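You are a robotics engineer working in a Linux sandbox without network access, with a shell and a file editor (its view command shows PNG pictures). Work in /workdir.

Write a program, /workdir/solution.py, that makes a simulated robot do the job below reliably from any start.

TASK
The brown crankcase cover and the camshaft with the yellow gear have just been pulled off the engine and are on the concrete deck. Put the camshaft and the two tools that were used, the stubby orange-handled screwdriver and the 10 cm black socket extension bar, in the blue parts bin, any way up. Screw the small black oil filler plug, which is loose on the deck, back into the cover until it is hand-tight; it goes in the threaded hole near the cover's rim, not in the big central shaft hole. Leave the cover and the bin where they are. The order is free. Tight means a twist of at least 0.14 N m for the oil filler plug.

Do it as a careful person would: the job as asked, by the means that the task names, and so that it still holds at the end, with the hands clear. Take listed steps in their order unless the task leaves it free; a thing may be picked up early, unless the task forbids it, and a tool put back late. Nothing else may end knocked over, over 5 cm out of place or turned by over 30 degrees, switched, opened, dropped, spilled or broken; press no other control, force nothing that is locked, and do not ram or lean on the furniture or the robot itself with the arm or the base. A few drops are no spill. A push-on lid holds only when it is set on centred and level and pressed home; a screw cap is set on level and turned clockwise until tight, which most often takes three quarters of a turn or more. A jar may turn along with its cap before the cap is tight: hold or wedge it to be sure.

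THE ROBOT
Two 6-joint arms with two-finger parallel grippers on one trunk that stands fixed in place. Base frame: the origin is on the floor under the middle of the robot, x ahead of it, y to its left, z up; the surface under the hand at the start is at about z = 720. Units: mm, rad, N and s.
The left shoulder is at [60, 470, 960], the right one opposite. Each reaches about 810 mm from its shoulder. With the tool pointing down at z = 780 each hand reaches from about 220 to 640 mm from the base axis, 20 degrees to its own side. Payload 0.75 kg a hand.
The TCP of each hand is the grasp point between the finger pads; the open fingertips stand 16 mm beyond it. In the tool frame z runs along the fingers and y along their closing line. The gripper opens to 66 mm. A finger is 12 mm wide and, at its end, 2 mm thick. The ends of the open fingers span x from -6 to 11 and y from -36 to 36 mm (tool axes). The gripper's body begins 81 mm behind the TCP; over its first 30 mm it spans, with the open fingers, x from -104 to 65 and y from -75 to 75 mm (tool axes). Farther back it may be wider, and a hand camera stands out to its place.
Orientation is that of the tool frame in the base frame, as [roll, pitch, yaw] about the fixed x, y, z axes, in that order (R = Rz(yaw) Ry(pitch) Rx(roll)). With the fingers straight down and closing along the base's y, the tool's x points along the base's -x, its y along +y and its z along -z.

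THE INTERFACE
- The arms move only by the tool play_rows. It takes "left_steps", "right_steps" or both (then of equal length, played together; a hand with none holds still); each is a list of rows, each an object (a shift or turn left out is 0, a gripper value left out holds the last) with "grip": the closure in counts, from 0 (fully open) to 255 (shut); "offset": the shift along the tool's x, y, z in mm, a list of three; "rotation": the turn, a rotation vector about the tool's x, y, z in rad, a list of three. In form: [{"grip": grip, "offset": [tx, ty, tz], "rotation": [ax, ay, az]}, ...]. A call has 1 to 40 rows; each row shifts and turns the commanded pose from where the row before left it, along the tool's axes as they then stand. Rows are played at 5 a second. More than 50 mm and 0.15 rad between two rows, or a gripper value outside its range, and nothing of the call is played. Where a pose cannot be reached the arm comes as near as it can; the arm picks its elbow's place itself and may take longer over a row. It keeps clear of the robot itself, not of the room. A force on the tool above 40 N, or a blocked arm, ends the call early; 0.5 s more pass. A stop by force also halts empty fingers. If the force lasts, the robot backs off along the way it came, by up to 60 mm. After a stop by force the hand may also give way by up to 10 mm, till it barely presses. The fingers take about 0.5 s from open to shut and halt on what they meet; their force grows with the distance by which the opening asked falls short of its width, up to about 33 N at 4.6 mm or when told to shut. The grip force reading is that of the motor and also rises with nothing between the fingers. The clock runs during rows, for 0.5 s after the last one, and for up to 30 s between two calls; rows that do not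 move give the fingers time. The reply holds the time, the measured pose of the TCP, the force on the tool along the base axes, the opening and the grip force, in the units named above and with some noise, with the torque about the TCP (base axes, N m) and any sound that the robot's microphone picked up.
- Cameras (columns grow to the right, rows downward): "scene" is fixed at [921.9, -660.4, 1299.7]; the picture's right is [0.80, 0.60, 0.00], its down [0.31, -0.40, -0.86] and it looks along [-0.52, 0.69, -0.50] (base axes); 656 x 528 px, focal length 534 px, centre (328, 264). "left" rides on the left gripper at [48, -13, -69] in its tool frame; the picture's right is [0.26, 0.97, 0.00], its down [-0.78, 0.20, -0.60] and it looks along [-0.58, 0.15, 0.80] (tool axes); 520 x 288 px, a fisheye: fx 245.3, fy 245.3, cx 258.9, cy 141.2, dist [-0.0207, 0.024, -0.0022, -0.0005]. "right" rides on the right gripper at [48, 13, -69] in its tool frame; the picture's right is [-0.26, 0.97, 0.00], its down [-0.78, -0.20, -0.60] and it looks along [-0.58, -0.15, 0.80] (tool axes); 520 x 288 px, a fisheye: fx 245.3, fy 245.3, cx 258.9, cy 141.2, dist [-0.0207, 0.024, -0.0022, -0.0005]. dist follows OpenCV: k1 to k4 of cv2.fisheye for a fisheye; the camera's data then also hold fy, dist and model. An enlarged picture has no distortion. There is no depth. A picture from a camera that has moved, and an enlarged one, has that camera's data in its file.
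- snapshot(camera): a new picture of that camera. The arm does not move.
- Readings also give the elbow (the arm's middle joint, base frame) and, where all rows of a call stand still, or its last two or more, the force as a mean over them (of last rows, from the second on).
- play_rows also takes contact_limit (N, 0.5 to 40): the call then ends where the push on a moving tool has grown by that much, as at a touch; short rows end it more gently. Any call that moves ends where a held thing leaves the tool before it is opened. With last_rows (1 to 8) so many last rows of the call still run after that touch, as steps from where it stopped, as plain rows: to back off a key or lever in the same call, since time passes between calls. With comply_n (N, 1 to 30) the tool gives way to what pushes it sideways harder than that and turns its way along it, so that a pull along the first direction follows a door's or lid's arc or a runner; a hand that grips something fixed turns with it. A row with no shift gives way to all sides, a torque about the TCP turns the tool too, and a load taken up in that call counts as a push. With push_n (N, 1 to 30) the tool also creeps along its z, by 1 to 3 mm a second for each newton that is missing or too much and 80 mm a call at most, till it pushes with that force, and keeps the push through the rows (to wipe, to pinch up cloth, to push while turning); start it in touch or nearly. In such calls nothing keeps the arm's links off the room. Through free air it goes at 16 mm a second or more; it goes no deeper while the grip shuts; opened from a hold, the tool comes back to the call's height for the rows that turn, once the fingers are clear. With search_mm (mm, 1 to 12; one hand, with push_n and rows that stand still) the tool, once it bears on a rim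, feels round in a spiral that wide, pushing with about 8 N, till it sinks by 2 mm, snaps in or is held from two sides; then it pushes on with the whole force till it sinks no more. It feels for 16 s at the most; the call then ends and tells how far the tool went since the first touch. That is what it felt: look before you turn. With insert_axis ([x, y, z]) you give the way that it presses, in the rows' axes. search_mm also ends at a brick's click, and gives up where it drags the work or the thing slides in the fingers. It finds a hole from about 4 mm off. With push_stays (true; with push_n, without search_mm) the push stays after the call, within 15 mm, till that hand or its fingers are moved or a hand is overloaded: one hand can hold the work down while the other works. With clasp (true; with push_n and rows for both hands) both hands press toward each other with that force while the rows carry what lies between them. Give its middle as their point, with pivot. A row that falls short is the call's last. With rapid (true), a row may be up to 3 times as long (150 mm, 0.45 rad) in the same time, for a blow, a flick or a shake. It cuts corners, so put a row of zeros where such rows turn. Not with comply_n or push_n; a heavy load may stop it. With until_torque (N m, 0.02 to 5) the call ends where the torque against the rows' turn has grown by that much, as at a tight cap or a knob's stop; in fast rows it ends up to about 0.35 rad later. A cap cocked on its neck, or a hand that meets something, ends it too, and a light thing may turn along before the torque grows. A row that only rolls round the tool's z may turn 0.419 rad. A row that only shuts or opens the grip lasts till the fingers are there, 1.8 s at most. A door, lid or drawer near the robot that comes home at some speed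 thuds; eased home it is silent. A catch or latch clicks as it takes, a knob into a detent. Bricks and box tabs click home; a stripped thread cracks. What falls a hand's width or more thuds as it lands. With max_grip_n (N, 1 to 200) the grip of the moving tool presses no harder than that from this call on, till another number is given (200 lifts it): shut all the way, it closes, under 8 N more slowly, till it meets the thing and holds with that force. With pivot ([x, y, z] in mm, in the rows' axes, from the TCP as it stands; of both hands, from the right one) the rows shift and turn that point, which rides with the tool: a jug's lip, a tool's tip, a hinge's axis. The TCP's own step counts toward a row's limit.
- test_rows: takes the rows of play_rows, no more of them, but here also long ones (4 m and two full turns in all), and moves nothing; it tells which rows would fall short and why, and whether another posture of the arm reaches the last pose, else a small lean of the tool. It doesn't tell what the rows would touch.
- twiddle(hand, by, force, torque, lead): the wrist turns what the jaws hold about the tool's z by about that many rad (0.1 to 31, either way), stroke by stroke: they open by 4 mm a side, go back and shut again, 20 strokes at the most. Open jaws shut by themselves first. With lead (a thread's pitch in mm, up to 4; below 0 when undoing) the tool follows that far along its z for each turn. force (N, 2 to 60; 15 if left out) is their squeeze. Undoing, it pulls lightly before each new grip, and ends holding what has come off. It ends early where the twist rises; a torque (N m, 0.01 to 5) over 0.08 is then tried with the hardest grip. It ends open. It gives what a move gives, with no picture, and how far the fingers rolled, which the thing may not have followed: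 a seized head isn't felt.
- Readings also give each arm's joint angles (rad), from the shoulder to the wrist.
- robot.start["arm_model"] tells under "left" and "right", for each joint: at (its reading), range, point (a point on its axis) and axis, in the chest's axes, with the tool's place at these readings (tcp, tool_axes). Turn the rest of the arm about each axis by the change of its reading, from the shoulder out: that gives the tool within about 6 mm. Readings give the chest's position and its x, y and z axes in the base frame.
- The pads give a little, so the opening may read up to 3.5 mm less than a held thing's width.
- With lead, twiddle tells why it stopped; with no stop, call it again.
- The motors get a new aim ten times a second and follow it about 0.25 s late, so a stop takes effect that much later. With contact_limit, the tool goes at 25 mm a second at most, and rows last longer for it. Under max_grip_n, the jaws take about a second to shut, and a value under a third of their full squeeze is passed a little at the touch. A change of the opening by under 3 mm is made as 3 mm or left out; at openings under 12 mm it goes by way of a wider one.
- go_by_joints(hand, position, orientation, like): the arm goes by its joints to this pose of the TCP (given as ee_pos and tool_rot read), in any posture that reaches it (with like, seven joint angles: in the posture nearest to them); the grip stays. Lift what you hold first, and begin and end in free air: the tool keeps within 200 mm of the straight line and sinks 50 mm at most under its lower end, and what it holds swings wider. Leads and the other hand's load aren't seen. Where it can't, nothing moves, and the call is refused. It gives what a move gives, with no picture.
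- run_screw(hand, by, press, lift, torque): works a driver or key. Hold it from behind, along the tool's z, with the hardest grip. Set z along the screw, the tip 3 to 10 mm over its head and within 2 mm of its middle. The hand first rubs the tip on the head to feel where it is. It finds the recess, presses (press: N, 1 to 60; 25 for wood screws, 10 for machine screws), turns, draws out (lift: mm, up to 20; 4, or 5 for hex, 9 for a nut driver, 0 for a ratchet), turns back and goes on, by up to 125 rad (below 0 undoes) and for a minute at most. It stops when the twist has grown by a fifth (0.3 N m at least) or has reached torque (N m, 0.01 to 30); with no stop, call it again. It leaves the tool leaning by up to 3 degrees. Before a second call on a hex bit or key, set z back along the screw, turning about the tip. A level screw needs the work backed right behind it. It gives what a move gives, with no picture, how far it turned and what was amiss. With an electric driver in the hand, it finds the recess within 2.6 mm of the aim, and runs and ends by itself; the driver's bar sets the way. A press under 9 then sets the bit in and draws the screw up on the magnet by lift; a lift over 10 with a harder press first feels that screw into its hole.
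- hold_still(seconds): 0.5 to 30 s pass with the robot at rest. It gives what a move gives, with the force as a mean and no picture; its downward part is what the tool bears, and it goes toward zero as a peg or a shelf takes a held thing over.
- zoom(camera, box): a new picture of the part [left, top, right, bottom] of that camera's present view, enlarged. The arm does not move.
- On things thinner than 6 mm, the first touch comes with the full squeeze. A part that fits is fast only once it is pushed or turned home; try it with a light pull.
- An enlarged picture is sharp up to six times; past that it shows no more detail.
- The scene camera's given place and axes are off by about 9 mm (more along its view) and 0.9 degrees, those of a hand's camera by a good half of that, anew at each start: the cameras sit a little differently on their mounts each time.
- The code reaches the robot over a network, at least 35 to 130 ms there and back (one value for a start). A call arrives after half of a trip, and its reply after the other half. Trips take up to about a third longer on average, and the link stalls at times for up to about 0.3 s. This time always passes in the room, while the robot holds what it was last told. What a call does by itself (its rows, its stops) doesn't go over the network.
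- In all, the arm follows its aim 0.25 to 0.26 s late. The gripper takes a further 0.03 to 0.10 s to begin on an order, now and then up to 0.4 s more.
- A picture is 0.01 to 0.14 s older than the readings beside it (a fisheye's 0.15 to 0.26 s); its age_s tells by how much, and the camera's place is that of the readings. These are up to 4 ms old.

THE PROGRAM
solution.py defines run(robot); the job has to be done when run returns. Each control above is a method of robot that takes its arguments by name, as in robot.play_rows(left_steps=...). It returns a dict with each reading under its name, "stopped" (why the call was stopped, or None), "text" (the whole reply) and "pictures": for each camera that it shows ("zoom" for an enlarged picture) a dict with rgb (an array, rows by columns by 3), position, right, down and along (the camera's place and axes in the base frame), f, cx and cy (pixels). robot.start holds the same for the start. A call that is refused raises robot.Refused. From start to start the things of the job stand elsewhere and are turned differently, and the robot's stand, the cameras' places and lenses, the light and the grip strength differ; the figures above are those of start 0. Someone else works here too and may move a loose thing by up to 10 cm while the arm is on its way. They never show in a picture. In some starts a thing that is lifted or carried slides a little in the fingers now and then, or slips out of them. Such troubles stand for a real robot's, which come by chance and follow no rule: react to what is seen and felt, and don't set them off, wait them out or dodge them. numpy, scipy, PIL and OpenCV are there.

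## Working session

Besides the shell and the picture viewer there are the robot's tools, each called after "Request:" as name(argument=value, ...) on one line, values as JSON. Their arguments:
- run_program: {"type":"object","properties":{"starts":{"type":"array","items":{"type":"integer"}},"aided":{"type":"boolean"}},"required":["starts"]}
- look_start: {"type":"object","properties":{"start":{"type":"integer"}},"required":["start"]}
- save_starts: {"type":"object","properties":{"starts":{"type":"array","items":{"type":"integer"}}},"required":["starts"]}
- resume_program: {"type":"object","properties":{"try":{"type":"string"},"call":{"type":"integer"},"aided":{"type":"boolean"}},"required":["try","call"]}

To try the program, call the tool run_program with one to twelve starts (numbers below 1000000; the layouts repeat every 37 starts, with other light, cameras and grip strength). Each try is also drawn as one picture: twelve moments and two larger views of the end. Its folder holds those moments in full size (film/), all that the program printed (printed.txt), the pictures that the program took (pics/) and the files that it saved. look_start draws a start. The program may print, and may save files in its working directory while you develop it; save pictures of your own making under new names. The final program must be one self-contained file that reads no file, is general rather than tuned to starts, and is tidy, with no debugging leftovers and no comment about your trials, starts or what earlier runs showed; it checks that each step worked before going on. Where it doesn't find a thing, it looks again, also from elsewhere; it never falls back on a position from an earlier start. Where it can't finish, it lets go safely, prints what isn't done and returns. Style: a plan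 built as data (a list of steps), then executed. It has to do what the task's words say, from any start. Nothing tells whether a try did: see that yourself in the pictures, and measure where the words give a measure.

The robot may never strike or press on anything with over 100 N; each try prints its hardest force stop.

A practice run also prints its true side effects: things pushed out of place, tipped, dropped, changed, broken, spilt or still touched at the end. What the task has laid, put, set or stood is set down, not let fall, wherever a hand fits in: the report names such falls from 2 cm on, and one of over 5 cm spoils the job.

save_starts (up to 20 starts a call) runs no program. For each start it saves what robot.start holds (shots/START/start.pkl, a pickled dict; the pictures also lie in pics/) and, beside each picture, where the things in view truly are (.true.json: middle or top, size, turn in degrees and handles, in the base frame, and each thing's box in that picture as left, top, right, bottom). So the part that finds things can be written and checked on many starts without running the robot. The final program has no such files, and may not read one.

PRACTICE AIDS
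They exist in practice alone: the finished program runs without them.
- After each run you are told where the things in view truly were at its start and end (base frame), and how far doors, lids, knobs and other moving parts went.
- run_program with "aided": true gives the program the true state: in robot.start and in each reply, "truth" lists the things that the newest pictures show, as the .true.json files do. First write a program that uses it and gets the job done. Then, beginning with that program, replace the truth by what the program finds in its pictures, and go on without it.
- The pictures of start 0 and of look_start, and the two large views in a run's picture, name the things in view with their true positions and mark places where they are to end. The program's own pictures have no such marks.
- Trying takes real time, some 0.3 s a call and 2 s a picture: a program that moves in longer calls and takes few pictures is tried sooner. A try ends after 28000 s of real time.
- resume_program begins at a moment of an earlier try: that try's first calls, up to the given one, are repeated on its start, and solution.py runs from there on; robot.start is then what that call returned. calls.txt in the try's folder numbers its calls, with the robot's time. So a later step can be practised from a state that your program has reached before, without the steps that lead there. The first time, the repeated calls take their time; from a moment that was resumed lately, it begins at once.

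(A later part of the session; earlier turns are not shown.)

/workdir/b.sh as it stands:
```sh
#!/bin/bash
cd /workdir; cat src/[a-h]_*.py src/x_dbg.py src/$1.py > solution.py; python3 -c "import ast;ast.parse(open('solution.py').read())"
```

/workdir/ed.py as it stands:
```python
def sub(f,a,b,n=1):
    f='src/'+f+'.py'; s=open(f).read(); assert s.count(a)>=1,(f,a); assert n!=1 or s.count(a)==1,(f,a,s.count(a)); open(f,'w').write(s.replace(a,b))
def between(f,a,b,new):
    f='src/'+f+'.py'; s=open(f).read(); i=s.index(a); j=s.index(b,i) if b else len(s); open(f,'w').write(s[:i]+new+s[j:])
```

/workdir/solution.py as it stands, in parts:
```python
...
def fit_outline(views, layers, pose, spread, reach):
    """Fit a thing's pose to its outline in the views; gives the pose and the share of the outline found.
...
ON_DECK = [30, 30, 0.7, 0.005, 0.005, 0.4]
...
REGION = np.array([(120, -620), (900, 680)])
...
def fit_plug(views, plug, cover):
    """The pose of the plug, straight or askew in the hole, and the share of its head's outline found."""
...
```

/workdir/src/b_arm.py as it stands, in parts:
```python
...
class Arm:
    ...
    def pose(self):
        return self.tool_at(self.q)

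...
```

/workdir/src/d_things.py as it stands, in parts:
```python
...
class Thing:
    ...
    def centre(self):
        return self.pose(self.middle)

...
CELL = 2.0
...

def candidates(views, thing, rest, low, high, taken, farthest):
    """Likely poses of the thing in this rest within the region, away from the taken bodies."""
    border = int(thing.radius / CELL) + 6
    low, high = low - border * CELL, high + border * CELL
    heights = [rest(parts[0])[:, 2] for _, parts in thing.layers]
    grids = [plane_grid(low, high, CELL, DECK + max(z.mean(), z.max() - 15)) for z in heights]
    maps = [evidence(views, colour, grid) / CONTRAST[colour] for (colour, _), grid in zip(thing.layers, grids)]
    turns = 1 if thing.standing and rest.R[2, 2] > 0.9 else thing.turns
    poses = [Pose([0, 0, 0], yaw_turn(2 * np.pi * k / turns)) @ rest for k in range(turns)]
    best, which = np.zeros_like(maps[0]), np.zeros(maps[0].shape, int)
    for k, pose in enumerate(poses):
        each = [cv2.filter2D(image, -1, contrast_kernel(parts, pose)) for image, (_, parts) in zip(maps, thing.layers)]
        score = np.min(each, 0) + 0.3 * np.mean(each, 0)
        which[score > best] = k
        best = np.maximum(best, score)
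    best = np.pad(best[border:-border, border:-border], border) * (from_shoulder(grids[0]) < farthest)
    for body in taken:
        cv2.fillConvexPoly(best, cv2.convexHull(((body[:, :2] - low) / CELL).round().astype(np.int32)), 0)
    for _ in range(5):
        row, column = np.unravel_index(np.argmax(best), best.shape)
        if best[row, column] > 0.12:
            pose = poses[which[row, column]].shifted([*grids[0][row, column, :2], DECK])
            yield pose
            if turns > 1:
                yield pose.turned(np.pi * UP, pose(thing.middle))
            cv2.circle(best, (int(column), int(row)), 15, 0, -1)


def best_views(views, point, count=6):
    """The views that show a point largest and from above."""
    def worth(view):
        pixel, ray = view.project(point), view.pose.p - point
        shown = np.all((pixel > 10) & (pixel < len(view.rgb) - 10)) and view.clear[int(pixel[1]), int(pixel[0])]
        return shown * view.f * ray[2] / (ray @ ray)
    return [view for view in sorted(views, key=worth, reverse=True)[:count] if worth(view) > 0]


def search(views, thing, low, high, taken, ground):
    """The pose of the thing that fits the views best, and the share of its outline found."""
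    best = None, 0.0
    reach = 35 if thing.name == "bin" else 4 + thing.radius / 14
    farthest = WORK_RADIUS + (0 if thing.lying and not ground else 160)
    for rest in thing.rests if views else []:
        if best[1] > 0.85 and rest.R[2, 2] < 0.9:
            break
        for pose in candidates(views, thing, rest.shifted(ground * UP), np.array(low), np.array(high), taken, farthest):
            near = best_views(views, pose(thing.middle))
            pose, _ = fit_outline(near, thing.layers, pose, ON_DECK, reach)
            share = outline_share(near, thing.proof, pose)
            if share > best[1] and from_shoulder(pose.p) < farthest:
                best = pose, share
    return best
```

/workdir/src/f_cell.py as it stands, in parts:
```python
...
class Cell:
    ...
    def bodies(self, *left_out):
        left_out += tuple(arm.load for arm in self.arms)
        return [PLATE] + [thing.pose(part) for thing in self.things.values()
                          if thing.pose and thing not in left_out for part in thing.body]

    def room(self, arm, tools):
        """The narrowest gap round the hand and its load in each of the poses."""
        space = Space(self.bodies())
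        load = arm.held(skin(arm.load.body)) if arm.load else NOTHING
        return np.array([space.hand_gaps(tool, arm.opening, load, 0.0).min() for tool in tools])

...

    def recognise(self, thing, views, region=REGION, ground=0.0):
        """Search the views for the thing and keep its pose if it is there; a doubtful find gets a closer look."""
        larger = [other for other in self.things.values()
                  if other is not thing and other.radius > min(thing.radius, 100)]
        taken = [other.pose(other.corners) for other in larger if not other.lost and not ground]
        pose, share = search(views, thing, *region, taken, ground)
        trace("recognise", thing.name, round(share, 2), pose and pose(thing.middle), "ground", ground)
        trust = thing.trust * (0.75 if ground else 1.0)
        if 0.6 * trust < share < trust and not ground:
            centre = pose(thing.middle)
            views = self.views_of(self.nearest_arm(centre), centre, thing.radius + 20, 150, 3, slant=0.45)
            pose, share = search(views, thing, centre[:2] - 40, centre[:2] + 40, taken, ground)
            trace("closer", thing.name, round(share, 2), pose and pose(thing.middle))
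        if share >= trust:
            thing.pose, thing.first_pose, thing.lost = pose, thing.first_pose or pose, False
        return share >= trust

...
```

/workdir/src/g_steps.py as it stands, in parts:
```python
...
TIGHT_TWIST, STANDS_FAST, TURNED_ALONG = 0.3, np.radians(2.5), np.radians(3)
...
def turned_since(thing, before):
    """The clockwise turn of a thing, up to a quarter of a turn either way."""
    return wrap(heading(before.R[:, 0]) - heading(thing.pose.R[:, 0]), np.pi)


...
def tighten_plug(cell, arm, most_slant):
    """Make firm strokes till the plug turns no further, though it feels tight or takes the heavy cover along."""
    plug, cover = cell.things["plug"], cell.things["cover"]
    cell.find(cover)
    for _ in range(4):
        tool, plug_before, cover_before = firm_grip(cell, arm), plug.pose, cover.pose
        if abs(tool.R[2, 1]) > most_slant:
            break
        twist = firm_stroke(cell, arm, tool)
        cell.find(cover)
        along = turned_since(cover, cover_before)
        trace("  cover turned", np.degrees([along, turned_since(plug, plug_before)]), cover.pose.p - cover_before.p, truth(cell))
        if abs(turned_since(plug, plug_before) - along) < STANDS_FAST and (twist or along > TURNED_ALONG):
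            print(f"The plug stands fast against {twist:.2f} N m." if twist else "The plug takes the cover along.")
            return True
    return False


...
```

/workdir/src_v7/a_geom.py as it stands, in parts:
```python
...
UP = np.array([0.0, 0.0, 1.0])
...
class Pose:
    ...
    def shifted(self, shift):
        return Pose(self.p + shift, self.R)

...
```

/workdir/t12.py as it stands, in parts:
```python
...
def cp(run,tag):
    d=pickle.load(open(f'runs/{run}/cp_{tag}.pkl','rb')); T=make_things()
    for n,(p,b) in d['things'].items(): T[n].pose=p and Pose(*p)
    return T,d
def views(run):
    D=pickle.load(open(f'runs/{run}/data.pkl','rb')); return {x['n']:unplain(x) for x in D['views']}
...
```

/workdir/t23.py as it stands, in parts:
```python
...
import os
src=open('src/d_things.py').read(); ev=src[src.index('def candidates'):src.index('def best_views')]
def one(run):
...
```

View /workdir/v/a.png

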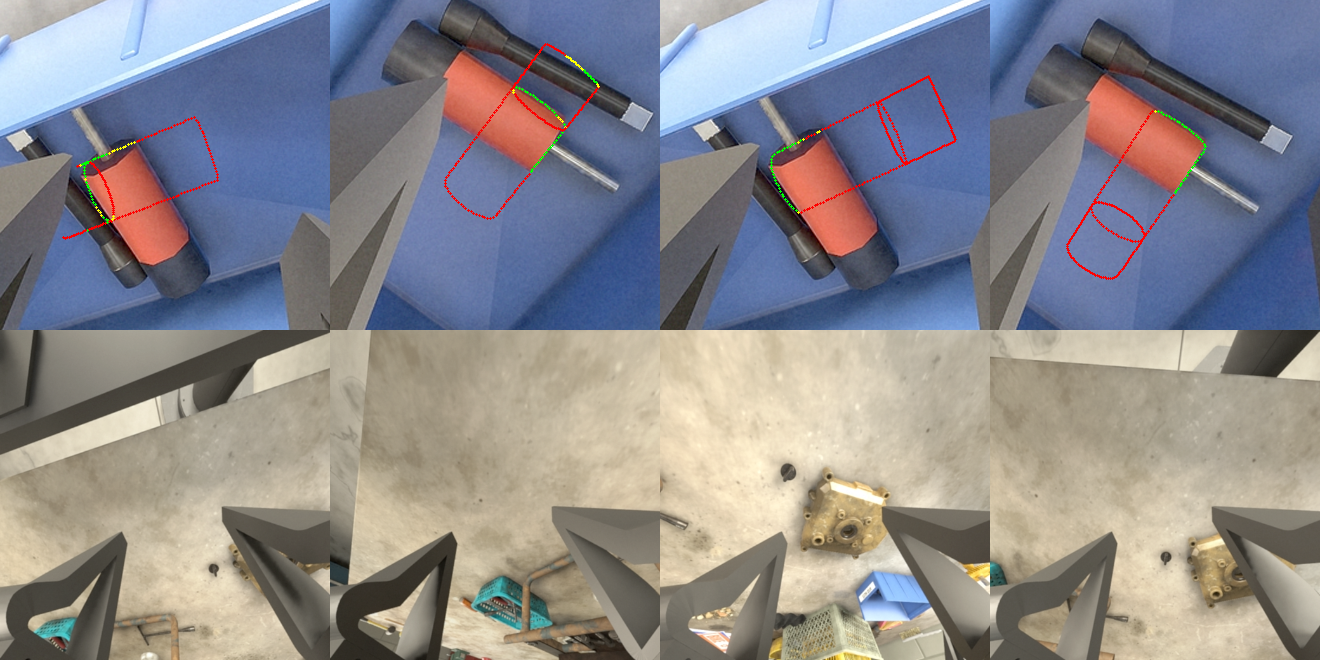

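```bash
cd /workdir && grep -B1 "closer" runs/0[2-4]*/log.txt | grep -v "^--" | sed 's/runs.//; s/.log.txt//' | cut -c1-110 | head -50; echo; grep -h "ground 4.0" runs/03[3-9]*/log.txt runs/04*/log.txt | awk '{print $4,$5}' | sort -k1,1 -k2,2n | awk '{a[$1]=a[$1]" "$2} END{for(k in a) print k, substr(a[k],1,130), length(a[k])/5}'; echo; grep -h "ground 0.0" runs/03[3-9]*/log.txt runs/04*/log.txt | awk '{print $4,$5}' | sort -k1,1 -k2,2n | awk '{a[$1]=a[$1]" "$2} END{for(k in a) print k, substr(a[k],1,130), length(a[k])/5}'
```

```text
023_start0-[126 215s] recognise bar 0.57 [ 807.4 -500.5  726.6] ground 0.0
023_start0:[136 238s] closer bar 0.41 [ 794.2 -538.1  726.6]
031_start14-[312 676s] FORCE right 29 [-26.8, -8.5, -5.4] q2 0.86 g>tighten_plug>find>recognise>views_of>trave
031_start14:[318 690s] closer cover 0.21 [653.6 -25.9 748.4]
031_start14-[401 806s] FORCE right 30 [-28.0, -9.5, -5.7] q2 0.86 g>tighten_plug>find>recognise>views_of>trave
031_start14:[407 820s] closer cover 0.18 [653.5 -24.9 748.5]
033_start31-[45 41s] recognise bin 0.58 [578.4 197.  782. ] ground 0.0
033_start31:[55 92s] closer bin 0.85 [576.2 200.8 782.1]
038_start107-[339 518s] recognise camshaft 0.43 [397.2  70.2 749.8] ground 0.0
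038_start107:[349 540s] closer camshaft 0.26 [396.   69.5 750.7]
038_start107-[374 564s] recognise camshaft 0.43 [397.2  70.2 749.8] ground 0.0
038_start107:[384 592s] closer camshaft 0.25 [395.9  69.1 750.7]
038_start107-[446 666s] recognise camshaft 0.38 [397.3  70.7 750.1] ground 0.0
038_start107:[456 689s] closer camshaft 0.26 [395.9  69.4 750.6]
038_start107-[481 713s] recognise camshaft 0.38 [397.3  70.7 750.1] ground 0.0
038_start107:[491 741s] closer camshaft 0.26 [395.9  69.2 750.7]
038_start107-[553 815s] recognise camshaft 0.45 [394.4  67.5 750.8] ground 0.0
038_start107:[563 837s] closer camshaft 0.25 [396.   69.  750.7]
038_start107-[588 861s] recognise camshaft 0.45 [394.4  67.5 750.8] ground 0.0
038_start107:[598 889s] closer camshaft 0.28 [350.1  43.4 793.4]
038_start107-[660 963s] recognise camshaft 0.44 [398.3  70.6 749.8] ground 0.0
038_start107:[670 985s] closer camshaft 0.26 [396.2  69.3 750.7]
038_start107-[695 1009s] recognise camshaft 0.44 [398.3  70.6 749.8] ground 0.0
038_start107:[705 1037s] closer camshaft 0.27 [396.   69.2 750.7]
038_start108-[181 300s] recognise screwdriver 0.4 [476.  194.4 733.4] ground 0.0
038_start108:[190 314s] closer screwdriver 0.7 [469.2 192.4 733.1]
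038_start108-[473 795s] recognise plug 0.61 [ 496.3 -355.2  737.3] ground 0.0
038_start108:[483 820s] closer plug 0.93 [ 496.7 -355.5  731.6]
038_start109-[73 116s] recognise bar 0.52 [462.5 339.4 726.6] ground 0.0
038_start109:[83 136s] closer bar 0.32 [495.3 304.9 726.6]
038_start109-[190 309s] recognise screwdriver 0.49 [544.2 297.4 733.8] ground 0.0
038_start109:[199 325s] closer screwdriver 0.62 [533.7 304.1 733.2]
038_start109-[401 690s] recognise plug 0.47 [141.5 -47.  732. ] ground 0.0
038_start109:[411 720s] closer plug 0.25 [159.8 -65.7 735.7]
038_start109-[436 743s] recognise plug 0.47 [141.5 -47.  732. ] ground 0.0
038_start109:[446 776s] closer plug 0.28 [159.9 -69.  735.7]
038_start109-[652 1080s] recognise plug 0.51 [141.1 -51.  732. ] ground 0.0
038_start109:[662 1111s] closer plug 0.25 [159.8 -70.3 735.7]
038_start109-[687 1134s] recognise plug 0.51 [141.1 -51.  732. ] ground 0.0
038_start109:[697 1167s] closer plug 0.29 [159.7 -72.  735.7]
038_start109-[787 1300s] recognise plug 0.48 [141.5 -43.8 732. ] ground 0.0
038_start109:[797 1330s] closer plug 0.29 [159.2 -71.  732. ]
038_start109-[822 1353s] recognise plug 0.48 [141.5 -43.8 732. ] ground 0.0
038_start109:[832 1386s] closer plug 0.29 [159.7 -67.1 735.7]
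038_start110-[359 692s] recognise plug 0.74 [ 691.3 -208.5  731.8] ground 0.0
038_start110:[368 707s] closer plug 0.97 [ 691.  -212.3  731.4]
038_start77-[73 116s] recognise bar 0.73 [421.  146.8 726.2] ground 0.0
038_start77:[82 132s] closer bar 0.98 [421.3 148.6 725.9]
038_start77-[347 609s] FORCE right 28 [21.0, 18.7, 0.8] q2 1.07 >make_sure_of>find>recognise>views_of>_travel
038_start77:[352 614s] closer plug 0.42 [ 570.  -146.3  737.8]

camshaft  0.0 0.0 0.0 0.0 0.0 0.0 0.0 0.34 0.5 0.65 0.72 0.72 0.73 0.73 0.74 0.74 0.77 0.77 0.78 0.79 0.79 0.79 0.79 0.81 0.81 0.82 0.82 0. 78.6
screwdriver  0.0 0.0 0.4 0.42 0.43 0.5 0.54 0.54 0.55 0.56 0.61 0.62 0.62 0.63 0.63 0.64 0.65 0.68 0.69 0.73 0.74 0.75 0.79 0.8 0.82 0.82 0.82 84.2
plug  0.44 0.48 0.49 0.49 0.49 0.5 0.73 6.8
bar  0.14 0.22 0.22 0.27 0.42 0.44 0.46 0.48 0.59 0.6 0.71 0.74 0.76 0.76 0.78 0.8 0.81 0.81 0.81 0.82 0.83 0.83 0.84 0.84 0.85 0.86 0 89.2

bin  0.23 0.23 0.26 0.27 0.29 0.58 0.8 0.8 0.84 0.87 0.88 0.89 0.89 0.9 0.9 0.91 0.91 0.91 0.91 0.91 0.91 0.92 0.92 0.92 0.92 0.92 0.9 94.2
camshaft  0.0 0.04 0.05 0.05 0.05 0.09 0.12 0.12 0.38 0.38 0.43 0.43 0.44 0.44 0.45 0.45 0.72 0.74 0.78 0.78 0.78 0.79 0.81 0.82 0.83 0.84  118
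screwdriver  0.0 0.0 0.34 0.38 0.4 0.41 0.48 0.49 0.73 0.75 0.77 0.77 0.77 0.77 0.77 0.78 0.78 0.79 0.79 0.79 0.79 0.79 0.8 0.8 0.81 0.82 0.82 108.4
plug  0.14 0.15 0.15 0.16 0.25 0.31 0.31 0.32 0.33 0.33 0.33 0.34 0.34 0.34 0.34 0.35 0.35 0.36 0.43 0.43 0.47 0.47 0.48 0.48 0.5 0.51  136
cover  0.58 0.58 0.58 0.59 0.59 0.62 0.62 0.63 0.63 0.63 0.63 0.64 0.64 0.64 0.64 0.64 0.64 0.64 0.65 0.66 0.67 0.69 0.69 0.7 0.7 0.7 0. 246.4
bar  0.24 0.3 0.32 0.32 0.34 0.34 0.36 0.37 0.39 0.41 0.44 0.44 0.44 0.46 0.52 0.73 0.73 0.78 0.82 0.84 0.85 0.85 0.86 0.87 0.87 0.87  118.8
```

```bash
cd /workdir && export OMP_NUM_THREADS=1 OPENBLAS_NUM_THREADS=1; cat > t54.py <<'E'
exec(open('t12.py').read())
import re,os
src=open('src/d_things.py').read(); i=src.index('def candidates'); j=src.index('def best_views'); base=src[i:j]
VAR={'cur':'np.min(each, 0) + 0.3 * np.mean(each, 0)','mean':'np.mean(each,0)','first':'each[0]+0.3*np.mean(each,0)'}
def one(d):
    run=d[5:]; out=[]
    try: L=[l for l in open(d+'/log.txt') if 'recognise screwdriver' in l and 'ground 4.0' in l]; V=views(run); T,_=cp(run,2)
    except Exception: return out
    for l in L[:1]:
        n=int(l[1:].split()[0]); ks=[k for k in sorted(V) if k<=n][-2:]; t=T['screwdriver']; tub=T['bin']; r=[]
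        for name,e in VAR.items():
            exec(base.replace(VAR['cur'],e),globals())
            p,s=search([V[k] for k in ks],t,tub.pose.p[:2]-115,tub.pose.p[:2]+115,[],4.0); r.append(round(s,2))
        out.append((run,r))
    return out
from multiprocessing import Pool
R=sum(Pool(2).map(one,sorted(glob.glob('runs/03[3-7]_start*')+glob.glob('runs/04[01457-9]_start*')),1),[])
print(len(R)); print([(a,b) for a,b in R if min(b)<0.66 or max(b)-min(b)>0.05])
E
time python3 t54.py
```

```text
70
[('034_start42', [np.float64(0.54), np.float64(0.54), np.float64(0.54)]), ('037_start100', [np.float64(0.79), np.float64(0.79), np.float64(0.61)]), ('037_start93', [np.float64(0.62), np.float64(0.62), np.float64(0.62)]), ('040_start108', [np.float64(0.84), np.float64(0.84), np.float64(0.72)]), ('040_start109', [np.float64(0.65), np.float64(0.96), np.float64(0.96)]), ('040_start81', [np.float64(0.56), np.float64(0.61), np.float64(0.62)]), ('041_start140', [np.float64(0.63), np.float64(0.81), np.float64(0.81)]), ('044_start1124', [np.float64(0.63), np.float64(0.74), np.float64(0.74)]), ('045_start1131', [np.float64(0.55), np.float64(0.81), np.float64(0.81)]), ('045_start1133', [np.float64(0.89), np.float64(0.81), np.float64(0.81)]), ('047_start1176', [np.float64(0.73), np.float64(0.6), np.float64(0.6)]), ('047_start1178', [np.float64(0.4), np.float64(0.63), np.float64(0.63)]), ('047_start1198', [np.float64(0.61), np.float64(0.79), np.float64(0.79)]), ('048_start1161', [np.float64(0.68), np.float64(0.74), np.float64(0.74)]), ('048_start1250', [np.float64(0.62), np.float64(0.81), np.float64(0.62)]), ('049_start1227', [np.float64(0.43), np.float64(0.75), np.float64(0.75)]), ('049_start1244', [np.float64(0.64), np.float64(0.95), np.float64(0.95)]), ('049_start1252', [np.float64(0.42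), np.float64(0.64), np.float64(0.78)])]
real	0m40.206s
user	1m13.174s
sys	0m4.622s
```

```bash
cd /workdir && export OMP_NUM_THREADS=1 OPENBLAS_NUM_THREADS=1; python3 - <<'E'
from ed import *
sub('d_things','''def candidates(views, thing, rest, low, high, taken, farthest):
    """Likely poses of the thing in this rest within the region, away from the taken bodies."""
    border = int(thing.radius / CELL) + 6
''','''def candidates(views, thing, rest, low, high, taken, ground, farthest):
    """Likely poses of the thing in this rest within the region, away from the taken bodies.

    On the deck each of its colours has to show; on the bin's dark floor one is enough.
    """
    rest, border = rest.shifted(ground * UP), int(thing.radius / CELL) + 6
''')
sub('d_things','score = np.min(each, 0) + 0.3 * np.mean(each, 0)','score = (np.mean(each, 0) if ground else np.min(each, 0)) + 0.3 * np.mean(each, 0)')
sub('d_things','candidates(views, thing, rest.shifted(ground * UP), np.array(low), np.array(high), taken, farthest)','candidates(views, thing, rest, np.array(low), np.array(high), taken, ground, farthest)')
sub('f_cell','''    def recognise(self, thing''','''    def near_work(self, point):
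        """Tell whether a point is close to the things of the job, where the hands have room."""
        return self.deck is None or (self.deck @ [*point[:2], 1]).max() < 150

    def recognise(self, thing''')
sub('f_cell','if 0.6 * trust < share < trust and not ground:','if 0.6 * trust < share < trust and not ground and self.near_work(pose.p):')
sub('g_steps','''        along = turned_since(cover, cover_before)
''','''        along = turned_since(cover, cover_before)
        gained = turned_since(plug, plug_before) - along
''')
sub('g_steps','if abs(turned_since(plug, plug_before) - along) < STANDS_FAST and','if -2 * STANDS_FAST < gained < STANDS_FAST and')
E
./b.sh x_none
cat > t55.py <<'E'
exec(open('t12.py').read())
import json
# how far does the tube frame / wrench lie outside the job's outline?
for d in sorted(glob.glob('runs/049_start*')):
    T,c=cp(d[5:],0); print(d[5:],[round((c['deck']@[*p,1]).max()) for p in ((713,-497),)], [round((c['deck']@[*t.centre[:2],1]).max()) for t in T.values()])
E
python3 t55.py
```

```text
049_start1227 [364] [-99, -55, -54, -16, -23, 16]
049_start1238 [219] [-84, -55, -16, 12, -20, 16]
049_start1244 [211] [-86, -75, -28, 7, -7, 16]
049_start1252 [281] [-84, -91, -6, 6, 19, 16]
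049_start1254 [320] [-87, -97, -19, 6, -11, 16]
049_start1255 [281] [-75, -93, 18, -39, 4, 16]
049_start1256 [132] [-100, -96, 18, 12, 8, 16]
049_start1257 [278] [-95, -55, -48, -7, 19, 16]
```

```bash
cd /workdir && cat final.sh && ./final.sh; wc -l solution.py; sed -n 1,135p solution.py
```

```text
#!/bin/bash
cd /workdir; cat src/[a-h]_*.py | grep -vE '^\s*trace\(' > solution.py
python3 - <<'P'
import ast,re,collections
s=open('solution.py').read(); t=ast.parse(s)
names=collections.Counter(re.findall(r'[A-Za-z_]\w*',s))
defs=[n.name for n in ast.walk(t) if isinstance(n,(ast.FunctionDef,ast.ClassDef))]+[n.id for n in ast.walk(t) if isinstance(n,ast.Name) and isinstance(n.ctx,ast.Store)]+[n.attr for n in ast.walk(t) if isinstance(n,ast.Attribute) and isinstance(n.ctx,ast.Store)]
print('once:',sorted({d for d in defs if names[d]<2}))
for f in ast.walk(t):
    if isinstance(f,ast.FunctionDef):
        st={n.id for n in ast.walk(f) if isinstance(n,ast.Name) and isinstance(n.ctx,ast.Store)}|{a.arg for a in f.args.args}
        ld={n.id for n in ast.walk(f) if isinstance(n,ast.Name) and isinstance(n.ctx,ast.Load)}
        u=st-ld-{'_','self'}
        if u: print('unused in',f.name,u)
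print('lines',s.count('\n'),'longest',max(map(len,s.split('\n'))),'over120',[i+1 for i,l in enumerate(s.split('\n')) if len(l)>120])
print('suspicious',re.findall(r'\b(trace\(|truth|open\(|pickle|checkpoint)',s))
P
once: ['__call__', '__matmul__', 'run']
lines 1847 longest 120 over120 []
suspicious []
1847 solution.py
"""Put the camshaft, the screwdriver and the extension bar in the bin, and screw the filler plug tight.

The arms are first calibrated on the deck's texture. Things are found by fitting their outlines in the
hand cameras' pictures, and each move is planned for reach and room. PLAN, at the end, lists the steps.
Units are mm, rad, N and N m.
"""
import contextlib
import copy
import functools
import itertools
from collections import namedtuple

import cv2
import numpy as np
from scipy.spatial import ConvexHull
from scipy.spatial.transform import Rotation

DECK = 720.0
UP = np.array([0.0, 0.0, 1.0])
FINGERS_DOWN = np.diag([-1.0, 1.0, -1.0])
HANDS = ("left", "right")


class Trouble(Exception):
    """A step did not work out."""


# ---------------------------------------------------------------- geometry

def turn(vector):
    return cv2.Rodrigues(np.asarray(vector, float))[0]


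def turn_vector(matrix):
    return Rotation.from_matrix(matrix).as_rotvec()


def yaw_turn(angle):
    return turn([0.0, 0.0, angle])


def unit(vector):
    vector = np.asarray(vector, float)
    return vector / np.linalg.norm(vector, axis=-1, keepdims=True)


def cross(a, b):
    return np.array([a[1] * b[2] - a[2] * b[1], a[2] * b[0] - a[0] * b[2], a[0] * b[1] - a[1] * b[0]])


def level(angle):
    return np.array([np.cos(angle), np.sin(angle), 0.0])


def heading(vector):
    return float(np.arctan2(vector[1], vector[0]))


def wrap(angle, period=2 * np.pi):
    return (angle + period / 2) % period - period / 2


class Pose:
    """A place p and axes R (as columns)."""

    def __init__(self, p, R=np.eye(3)):
        self.p, self.R = np.array(p, float), np.array(R, float)

    def __matmul__(self, other):
        return Pose(self.p + self.R @ other.p, self.R @ other.R)

    def __call__(self, points):
        return np.asarray(points, float) @ self.R.T + self.p

    def inverse(self):
        return Pose(-self.R.T @ self.p, self.R.T)

    def shifted(self, shift):
        return Pose(self.p + shift, self.R)

    def turned(self, vector, about):
        matrix = turn(vector)
        return Pose(about + matrix @ (self.p - about), matrix @ self.R)

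    def nudged(self, step):
        return self @ Pose(step[:3], turn(step[3:]))

    def toward(self, other, share):
        return Pose(self.p + share * (other.p - self.p),
                    self.R @ turn(share * turn_vector(self.R.T @ other.R)))

    def gap(self, other):
        return (np.linalg.norm(other.p - self.p),
                np.linalg.norm(turn_vector(self.R.T @ other.R)))


def pointing_down(position, yaw=0.0, lean=0.0, lean_to=0.0):
    """Tool pose facing yaw, with the fingertips leaning out toward lean_to."""
    tilt = turn(lean * cross(level(lean_to), UP))
    return Pose(position, tilt @ yaw_turn(yaw) @ FINGERS_DOWN)


class Chain:
    """Kinematics of one arm."""

    JOINTS = [0, 1, 3, 4, 5, 6]

    def __init__(self, start, hand):
        model = start["arm_model"][hand]
        chest = Pose(start["chest position"], np.transpose(start["chest axes"]))
        self.zero = np.array(model["at"])[self.JOINTS]
        self.limits = np.array(model["range"])[self.JOINTS]
        self.points = chest(np.array(model["point"])[self.JOINTS])
        self.axes = unit(np.array(model["axis"])[self.JOINTS] @ chest.R.T)
        tool_axes = Rotation.from_matrix(np.transpose(model["tool_axes"])).as_matrix()
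        self.tool = chest @ Pose(model["tcp"], tool_axes)
        self.shoulder = self.points[1]

    def links(self, q):
        """Tool pose, and a point on and the direction of each joint's axis."""
        R, t, points, axes = np.eye(3), np.zeros(3), [], []
        for point, axis, angle in zip(self.points, self.axes, q - self.zero):
            points.append(R @ point + t)
            axes.append(R @ axis)
            R = R @ turn(axis * angle)
            t = points[-1] - R @ point
        return Pose(t, R) @ self.tool, np.array(points), np.array(axes)

    def forward(self, q):
        return self.links(q)[0]

    def inverse(self, goal, q):
        """Joint angles near q that give the goal, and the miss in mm."""
        for _ in range(40):
            pose, points, axes = self.links(q)
```

```bash
cd /workdir && export OMP_NUM_THREADS=1 OPENBLAS_NUM_THREADS=1; cat > t56.py <<'E'
exec(open('t12.py').read())
def trace(*a): pass
T,d=cp('049_start1227',2)
print(fit_outline([],T['cover'].layers,T['cover'].pose,ON_DECK,5)[1])
print(fit_plug([],T['plug'],T['cover'])[1])
print(search([],T['plug'],*REGION,[],0.0))
E
python3 t56.py; cp solution.py final_v3.py; cat endv.py
```

```text
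0.0
0.0
(None, 0.0)
import sys,glob,cv2,numpy as np
rows=[]
for d in sorted(glob.glob(f'runs/{sys.argv[1]}_start*')):
    f=cv2.imread(d+'/film.png'); a=f[600:1000,70:570]
    a=cv2.resize(a,(350,280),interpolation=cv2.INTER_AREA)
    Z=sorted(glob.glob(d+'/pics/*_zoom.png'),key=lambda p:int(p.split('/')[-1].split('_')[0]))
    z=cv2.imread(Z[-1]); z=(255*(z/255.)**0.7).astype(np.uint8); z=cv2.resize(z,(280,280),interpolation=cv2.INTER_AREA)
    im=np.hstack([a,z]); cv2.putText(im,d.split('start')[1],(4,20),0,0.7,(0,255,255),2); rows.append(im)
rows+=[0*rows[0]]*(len(rows)%2)
cv2.imwrite('v/end.png',np.vstack([np.hstack(rows[i:i+2]) for i in range(0,len(rows),2)]))
```

Request:
run_program(starts=[1287,1288,1289,1290,1291,1292,1293,1294])

```text
start 1287: the program ran to its end; ended at 907 s after 489 calls; force stops 0; side effects: none; picture: runs/050_start1287/film.png
truly, at the start (base frame, mm): camshaft middle [383.0, 387.0, 793.0], turned -120.0 degrees; parts bin top [609.0, 348.0, 724.0], turned -69.0 degrees; stubby screwdriver middle [279.0, 522.0, 734.0], turned 129.0 degrees; parts bin middle [609.0, 348.0, 782.0], turned -69.0 degrees; extension bar middle [267.0, 118.0, 729.0], turned 168.0 degrees; crankcase cover middle [548.0, 29.0, 748.0], turned 153.0 degrees; oil filler plug middle [550.0, -190.0, 738.0], turned 0.0 degrees
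truly, at the end (base frame, mm): camshaft middle [631.0, 363.0, 797.0], turned -113.0 degrees; parts bin top [609.0, 348.0, 724.0], turned -69.0 degrees; stubby screwdriver middle [590.0, 348.0, 737.0], turned 89.0 degrees; parts bin middle [609.0, 348.0, 782.0], turned -69.0 degrees; extension bar middle [561.0, 325.0, 733.0], turned 62.0 degrees; crankcase cover middle [550.0, 38.0, 748.0], turned 151.0 degrees; plaster flake middle [354.0, 709.0, 721.0], turned -40.0 degrees
Done: survey the deck.
Done: put the extension bar in the bin.
Done: put the screwdriver in the bin.
Done: put the camshaft in the bin.
Done: set the filler plug in its hole.
The plug stands fast against 0.33 N m.
Done: screw the filler plug tight.
Done: move the hands clear.
The job is done.

start 1288: the program ran to its end; ended at 575 s after 353 calls; force stops 0; side effects: none; picture: runs/050_start1288/film.png
truly, at the start (base frame, mm): camshaft middle [326.0, 233.0, 793.0], turned -102.0 degrees; stubby screwdriver middle [391.0, 394.0, 734.0], turned -4.0 degrees; parts bin middle [617.0, 178.0, 782.0], turned -18.0 degrees; extension bar middle [262.0, 37.0, 729.0], turned 12.0 degrees; crankcase cover middle [546.0, -94.0, 748.0], turned -7.0 degrees
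truly, at the end (base frame, mm): camshaft middle [618.0, 215.0, 797.0], turned 45.0 degrees; stubby screwdriver middle [601.0, 122.0, 737.0], turned 171.0 degrees; parts bin middle [617.0, 178.0, 782.0], turned -18.0 degrees; extension bar middle [612.0, 161.0, 733.0], turned -53.0 degrees; crankcase cover middle [542.0, -95.0, 748.0], turned -9.0 degrees; plaster flake middle [354.0, 609.0, 721.0], turned -40.0 degrees; oil filler plug middle [459.0, -124.0, 782.0], turned -52.0 degrees
Done: survey the deck.
Done: put the extension bar in the bin.
Done: put the screwdriver in the bin.
Done: put the camshaft in the bin.
Done: set the filler plug in its hole.
The plug stands fast against 0.33 N m.
Done: screw the filler plug tight.
Done: move the hands clear.
The job is done.

start 1289: the program ran to its end; ended at 695 s after 411 calls; force stops 0; side effects: none; picture: runs/050_start1289/film.png
truly, at the start (base frame, mm): camshaft middle [247.0, 266.0, 793.0], turned -162.0 degrees; parts bin top [578.0, 195.0, 724.0], turned -90.0 degrees; stubby screwdriver middle [252.0, 414.0, 734.0], turned 139.0 degrees; parts bin middle [578.0, 195.0, 782.0], turned -90.0 degrees; extension bar middle [227.0, -48.0, 729.0], turned 90.0 degrees; crankcase cover middle [562.0, -80.0, 748.0], turned -129.0 degrees; oil filler plug middle [550.0, -290.0, 738.0], turned 0.0 degrees
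truly, at the end (base frame, mm): camshaft middle [595.0, 202.0, 797.0], turned 66.0 degrees; parts bin top [578.0, 195.0, 724.0], turned -90.0 degrees; stubby screwdriver middle [555.0, 194.0, 737.0], turned 110.0 degrees; parts bin middle [578.0, 195.0, 782.0], turned -90.0 degrees; extension bar middle [519.0, 191.0, 731.0], turned -75.0 degrees; crankcase cover middle [553.0, -75.0, 748.0], turned -132.0 degrees; plaster flake middle [354.0, 609.0, 721.0], turned -40.0 degrees
Done: survey the deck.
Done: put the extension bar in the bin.
Done: put the screwdriver in the bin.
Done: put the camshaft in the bin.
Done: set the filler plug in its hole.
The plug stands fast against 0.38 N m.
Done: screw the filler plug tight.
Done: move the hands clear.
The job is done.

start 1290: the program ran to its end; ended at 613 s after 382 calls; force stops 0; side effects: none; picture: runs/050_start1290/film.png
truly, at the start (base frame, mm): camshaft middle [291.0, 194.0, 793.0], turned 83.0 degrees; parts bin top [670.0, 288.0, 724.0], turned 123.0 degrees; stubby screwdriver middle [413.0, 388.0, 734.0], turned -176.0 degrees; parts bin middle [670.0, 288.0, 782.0], turned 123.0 degrees; extension bar middle [411.0, 210.0, 729.0], turned -167.0 degrees; crankcase cover middle [442.0, -96.0, 748.0], turned 9.0 degrees; oil filler plug middle [600.0, -290.0, 738.0], turned 0.0 degrees
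truly, at the end (base frame, mm): camshaft middle [662.0, 281.0, 797.0], turned -107.0 degrees; parts bin top [670.0, 288.0, 724.0], turned 123.0 degrees; stubby screwdriver middle [618.0, 266.0, 737.0], turned 112.0 degrees; parts bin middle [670.0, 288.0, 782.0], turned 123.0 degrees; extension bar middle [691.0, 300.0, 731.0], turned 126.0 degrees; crankcase cover middle [440.0, -104.0, 748.0], turned 7.0 degrees; plaster flake middle [404.0, 609.0, 721.0], turned -40.0 degrees; oil filler plug middle [368.0, -154.0, 782.0], turned -104.0 degrees
Done: survey the deck.
Done: put the extension bar in the bin.
Done: put the screwdriver in the bin.
Done: put the camshaft in the bin.
Done: set the filler plug in its hole.
The plug stands fast against 0.44 N m.
Done: screw the filler plug tight.
Done: move the hands clear.
The job is done.

start 1291: the program ran to its end; ended at 601 s after 352 calls; force stops 0; side effects: none; picture: runs/050_start1291/film.png
truly, at the start (base frame, mm): camshaft middle [333.0, 259.0, 793.0], turned 76.0 degrees; parts bin top [645.0, 256.0, 724.0], turned -47.0 degrees; stubby screwdriver middle [385.0, 394.0, 734.0], turned 123.0 degrees; parts bin middle [645.0, 256.0, 782.0], turned -47.0 degrees; extension bar middle [244.0, 101.0, 729.0], turned -73.0 degrees; crankcase cover middle [408.0, -86.0, 748.0], turned 179.0 degrees; oil filler plug middle [550.0, -240.0, 738.0], turned 0.0 degrees
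truly, at the end (base frame, mm): camshaft middle [656.0, 277.0, 797.0], turned 100.0 degrees; parts bin top [645.0, 256.0, 724.0], turned -47.0 degrees; stubby screwdriver middle [603.0, 222.0, 737.0], turned 125.0 degrees; parts bin middle [645.0, 256.0, 782.0], turned -47.0 degrees; extension bar middle [637.0, 245.0, 731.0], turned -57.0 degrees; crankcase cover middle [411.0, -86.0, 748.0], turned 178.0 degrees; plaster flake middle [354.0, 659.0, 721.0], turned -40.0 degrees
Done: survey the deck.
Done: put the extension bar in the bin.
Done: put the screwdriver in the bin.
Done: put the camshaft in the bin.
Done: set the filler plug in its hole.
The plug stands fast against 0.33 N m.
Done: screw the filler plug tight.
Done: move the hands clear.
The job is done.

start 1292: the program ran to its end; ended at 643 s after 392 calls; force stops 0; side effects: none; picture: runs/050_start1292/film.png
truly, at the start (base frame, mm): camshaft middle [250.0, 259.0, 793.0], turned -72.0 degrees; parts bin top [658.0, 255.0, 724.0], turned -54.0 degrees; stubby screwdriver middle [424.0, 246.0, 734.0], turned -99.0 degrees; parts bin middle [658.0, 255.0, 782.0], turned -54.0 degrees; extension bar middle [236.0, 129.0, 729.0], turned 72.0 degrees; crankcase cover middle [324.0, -146.0, 748.0], turned 109.0 degrees; oil filler plug middle [550.0, -290.0, 738.0], turned 0.0 degrees
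truly, at the end (base frame, mm): camshaft middle [645.0, 250.0, 797.0], turned 58.0 degrees; parts bin top [658.0, 255.0, 724.0], turned -54.0 degrees; stubby screwdriver middle [671.0, 278.0, 737.0], turned 130.0 degrees; parts bin middle [658.0, 255.0, 782.0], turned -54.0 degrees; extension bar middle [621.0, 231.0, 733.0], turned -85.0 degrees; crankcase cover middle [327.0, -148.0, 748.0], turned 109.0 degrees; oil filler plug middle [391.0, -209.0, 782.0], turned -125.0 degrees; plaster flake middle [354.0, 609.0, 721.0], turned -40.0 degrees
Done: survey the deck.
Done: put the extension bar in the bin.
Done: put the screwdriver in the bin.
Done: put the camshaft in the bin.
Done: set the filler plug in its hole.
The plug stands fast against 0.46 N m.
Done: screw the filler plug tight.
Done: move the hands clear.
The job is done.

start 1293: the program ran to its end; ended at 600 s after 357 calls; force stops 0; side effects: none; picture: runs/050_start1293/film.png
truly, at the start (base frame, mm): camshaft middle [349.0, 167.0, 793.0], turned -157.0 degrees; stubby screwdriver middle [452.0, 368.0, 734.0], turned 156.0 degrees; parts bin middle [558.0, 156.0, 782.0], turned 164.0 degrees; extension bar middle [362.0, 49.0, 729.0], turned 89.0 degrees; crankcase cover middle [601.0, -215.0, 748.0], turned -20.0 degrees
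truly, at the end (base frame, mm): camshaft middle [539.0, 119.0, 797.0], turned 161.0 degrees; stubby screwdriver middle [571.0, 157.0, 737.0], turned -6.0 degrees; parts bin middle [558.0, 156.0, 782.0], turned 164.0 degrees; extension bar middle [569.0, 190.0, 733.0], turned -37.0 degrees; crankcase cover middle [593.0, -219.0, 748.0], turned -21.0 degrees; oil filler plug middle [505.0, -228.0, 782.0], turned -85.0 degrees
Done: survey the deck.
Done: put the extension bar in the bin.
Done: put the screwdriver in the bin.
Done: put the camshaft in the bin.
Done: set the filler plug in its hole.
The plug stands fast against 0.45 N m.
Done: screw the filler plug tight.
Done: move the hands clear.
The job is done.

start 1294: the program ran to its end; ended at 619 s after 362 calls; force stops 0; side effects: none; picture: runs/050_start1294/film.png
truly, at the start (base frame, mm): camshaft middle [473.0, 258.0, 793.0], turned 147.0 degrees; parts bin top [683.0, 346.0, 724.0], turned -177.0 degrees; stubby screwdriver middle [473.0, 440.0, 734.0], turned -80.0 degrees; parts bin middle [683.0, 346.0, 782.0], turned -177.0 degrees; extension bar middle [374.0, 55.0, 729.0], turned -121.0 degrees; crankcase cover middle [588.0, -75.0, 748.0], turned 14.0 degrees
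truly, at the end (base frame, mm): camshaft middle [682.0, 305.0, 797.0], turned 167.0 degrees; parts bin top [683.0, 346.0, 724.0], turned -177.0 degrees; stubby screwdriver middle [676.0, 382.0, 737.0], turned -161.0 degrees; parts bin middle [683.0, 346.0, 782.0], turned -177.0 degrees; extension bar middle [692.0, 342.0, 729.0], turned 53.0 degrees; crankcase cover middle [581.0, -85.0, 748.0], turned 13.0 degrees; plaster flake middle [454.0, 659.0, 721.0], turned -40.0 degrees; oil filler plug middle [514.0, -142.0, 782.0], turned -33.0 degrees
Done: survey the deck.
Done: put the extension bar in the bin.
Done: put the screwdriver in the bin.
Done: put the camshaft in the bin.
Done: set the filler plug in its hole.
The plug stands fast against 0.33 N m.
Done: screw the filler plug tight.
Done: move the hands clear.
The job is done.
```

```bash
cd /workdir; python3 endv.py 050
```

```text
(no output)
```

View /workdir/v/end.png

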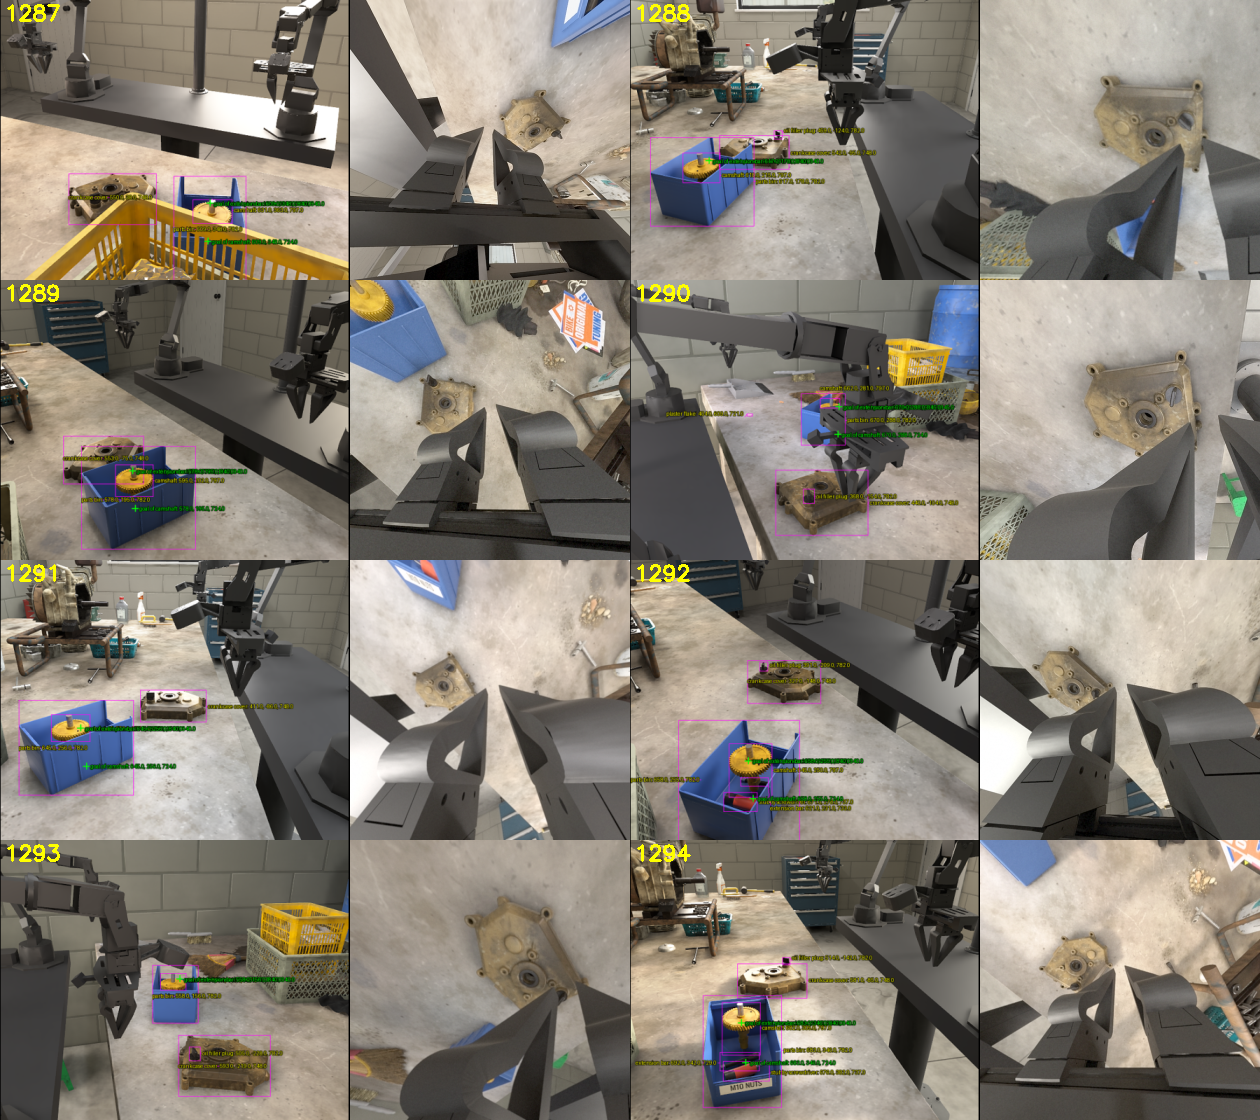

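```bash
cd /workdir && sed -i 's/Z\[-1\]/Z[-4]/' endv.py && python3 endv.py 050
```

```text
(no output)
```

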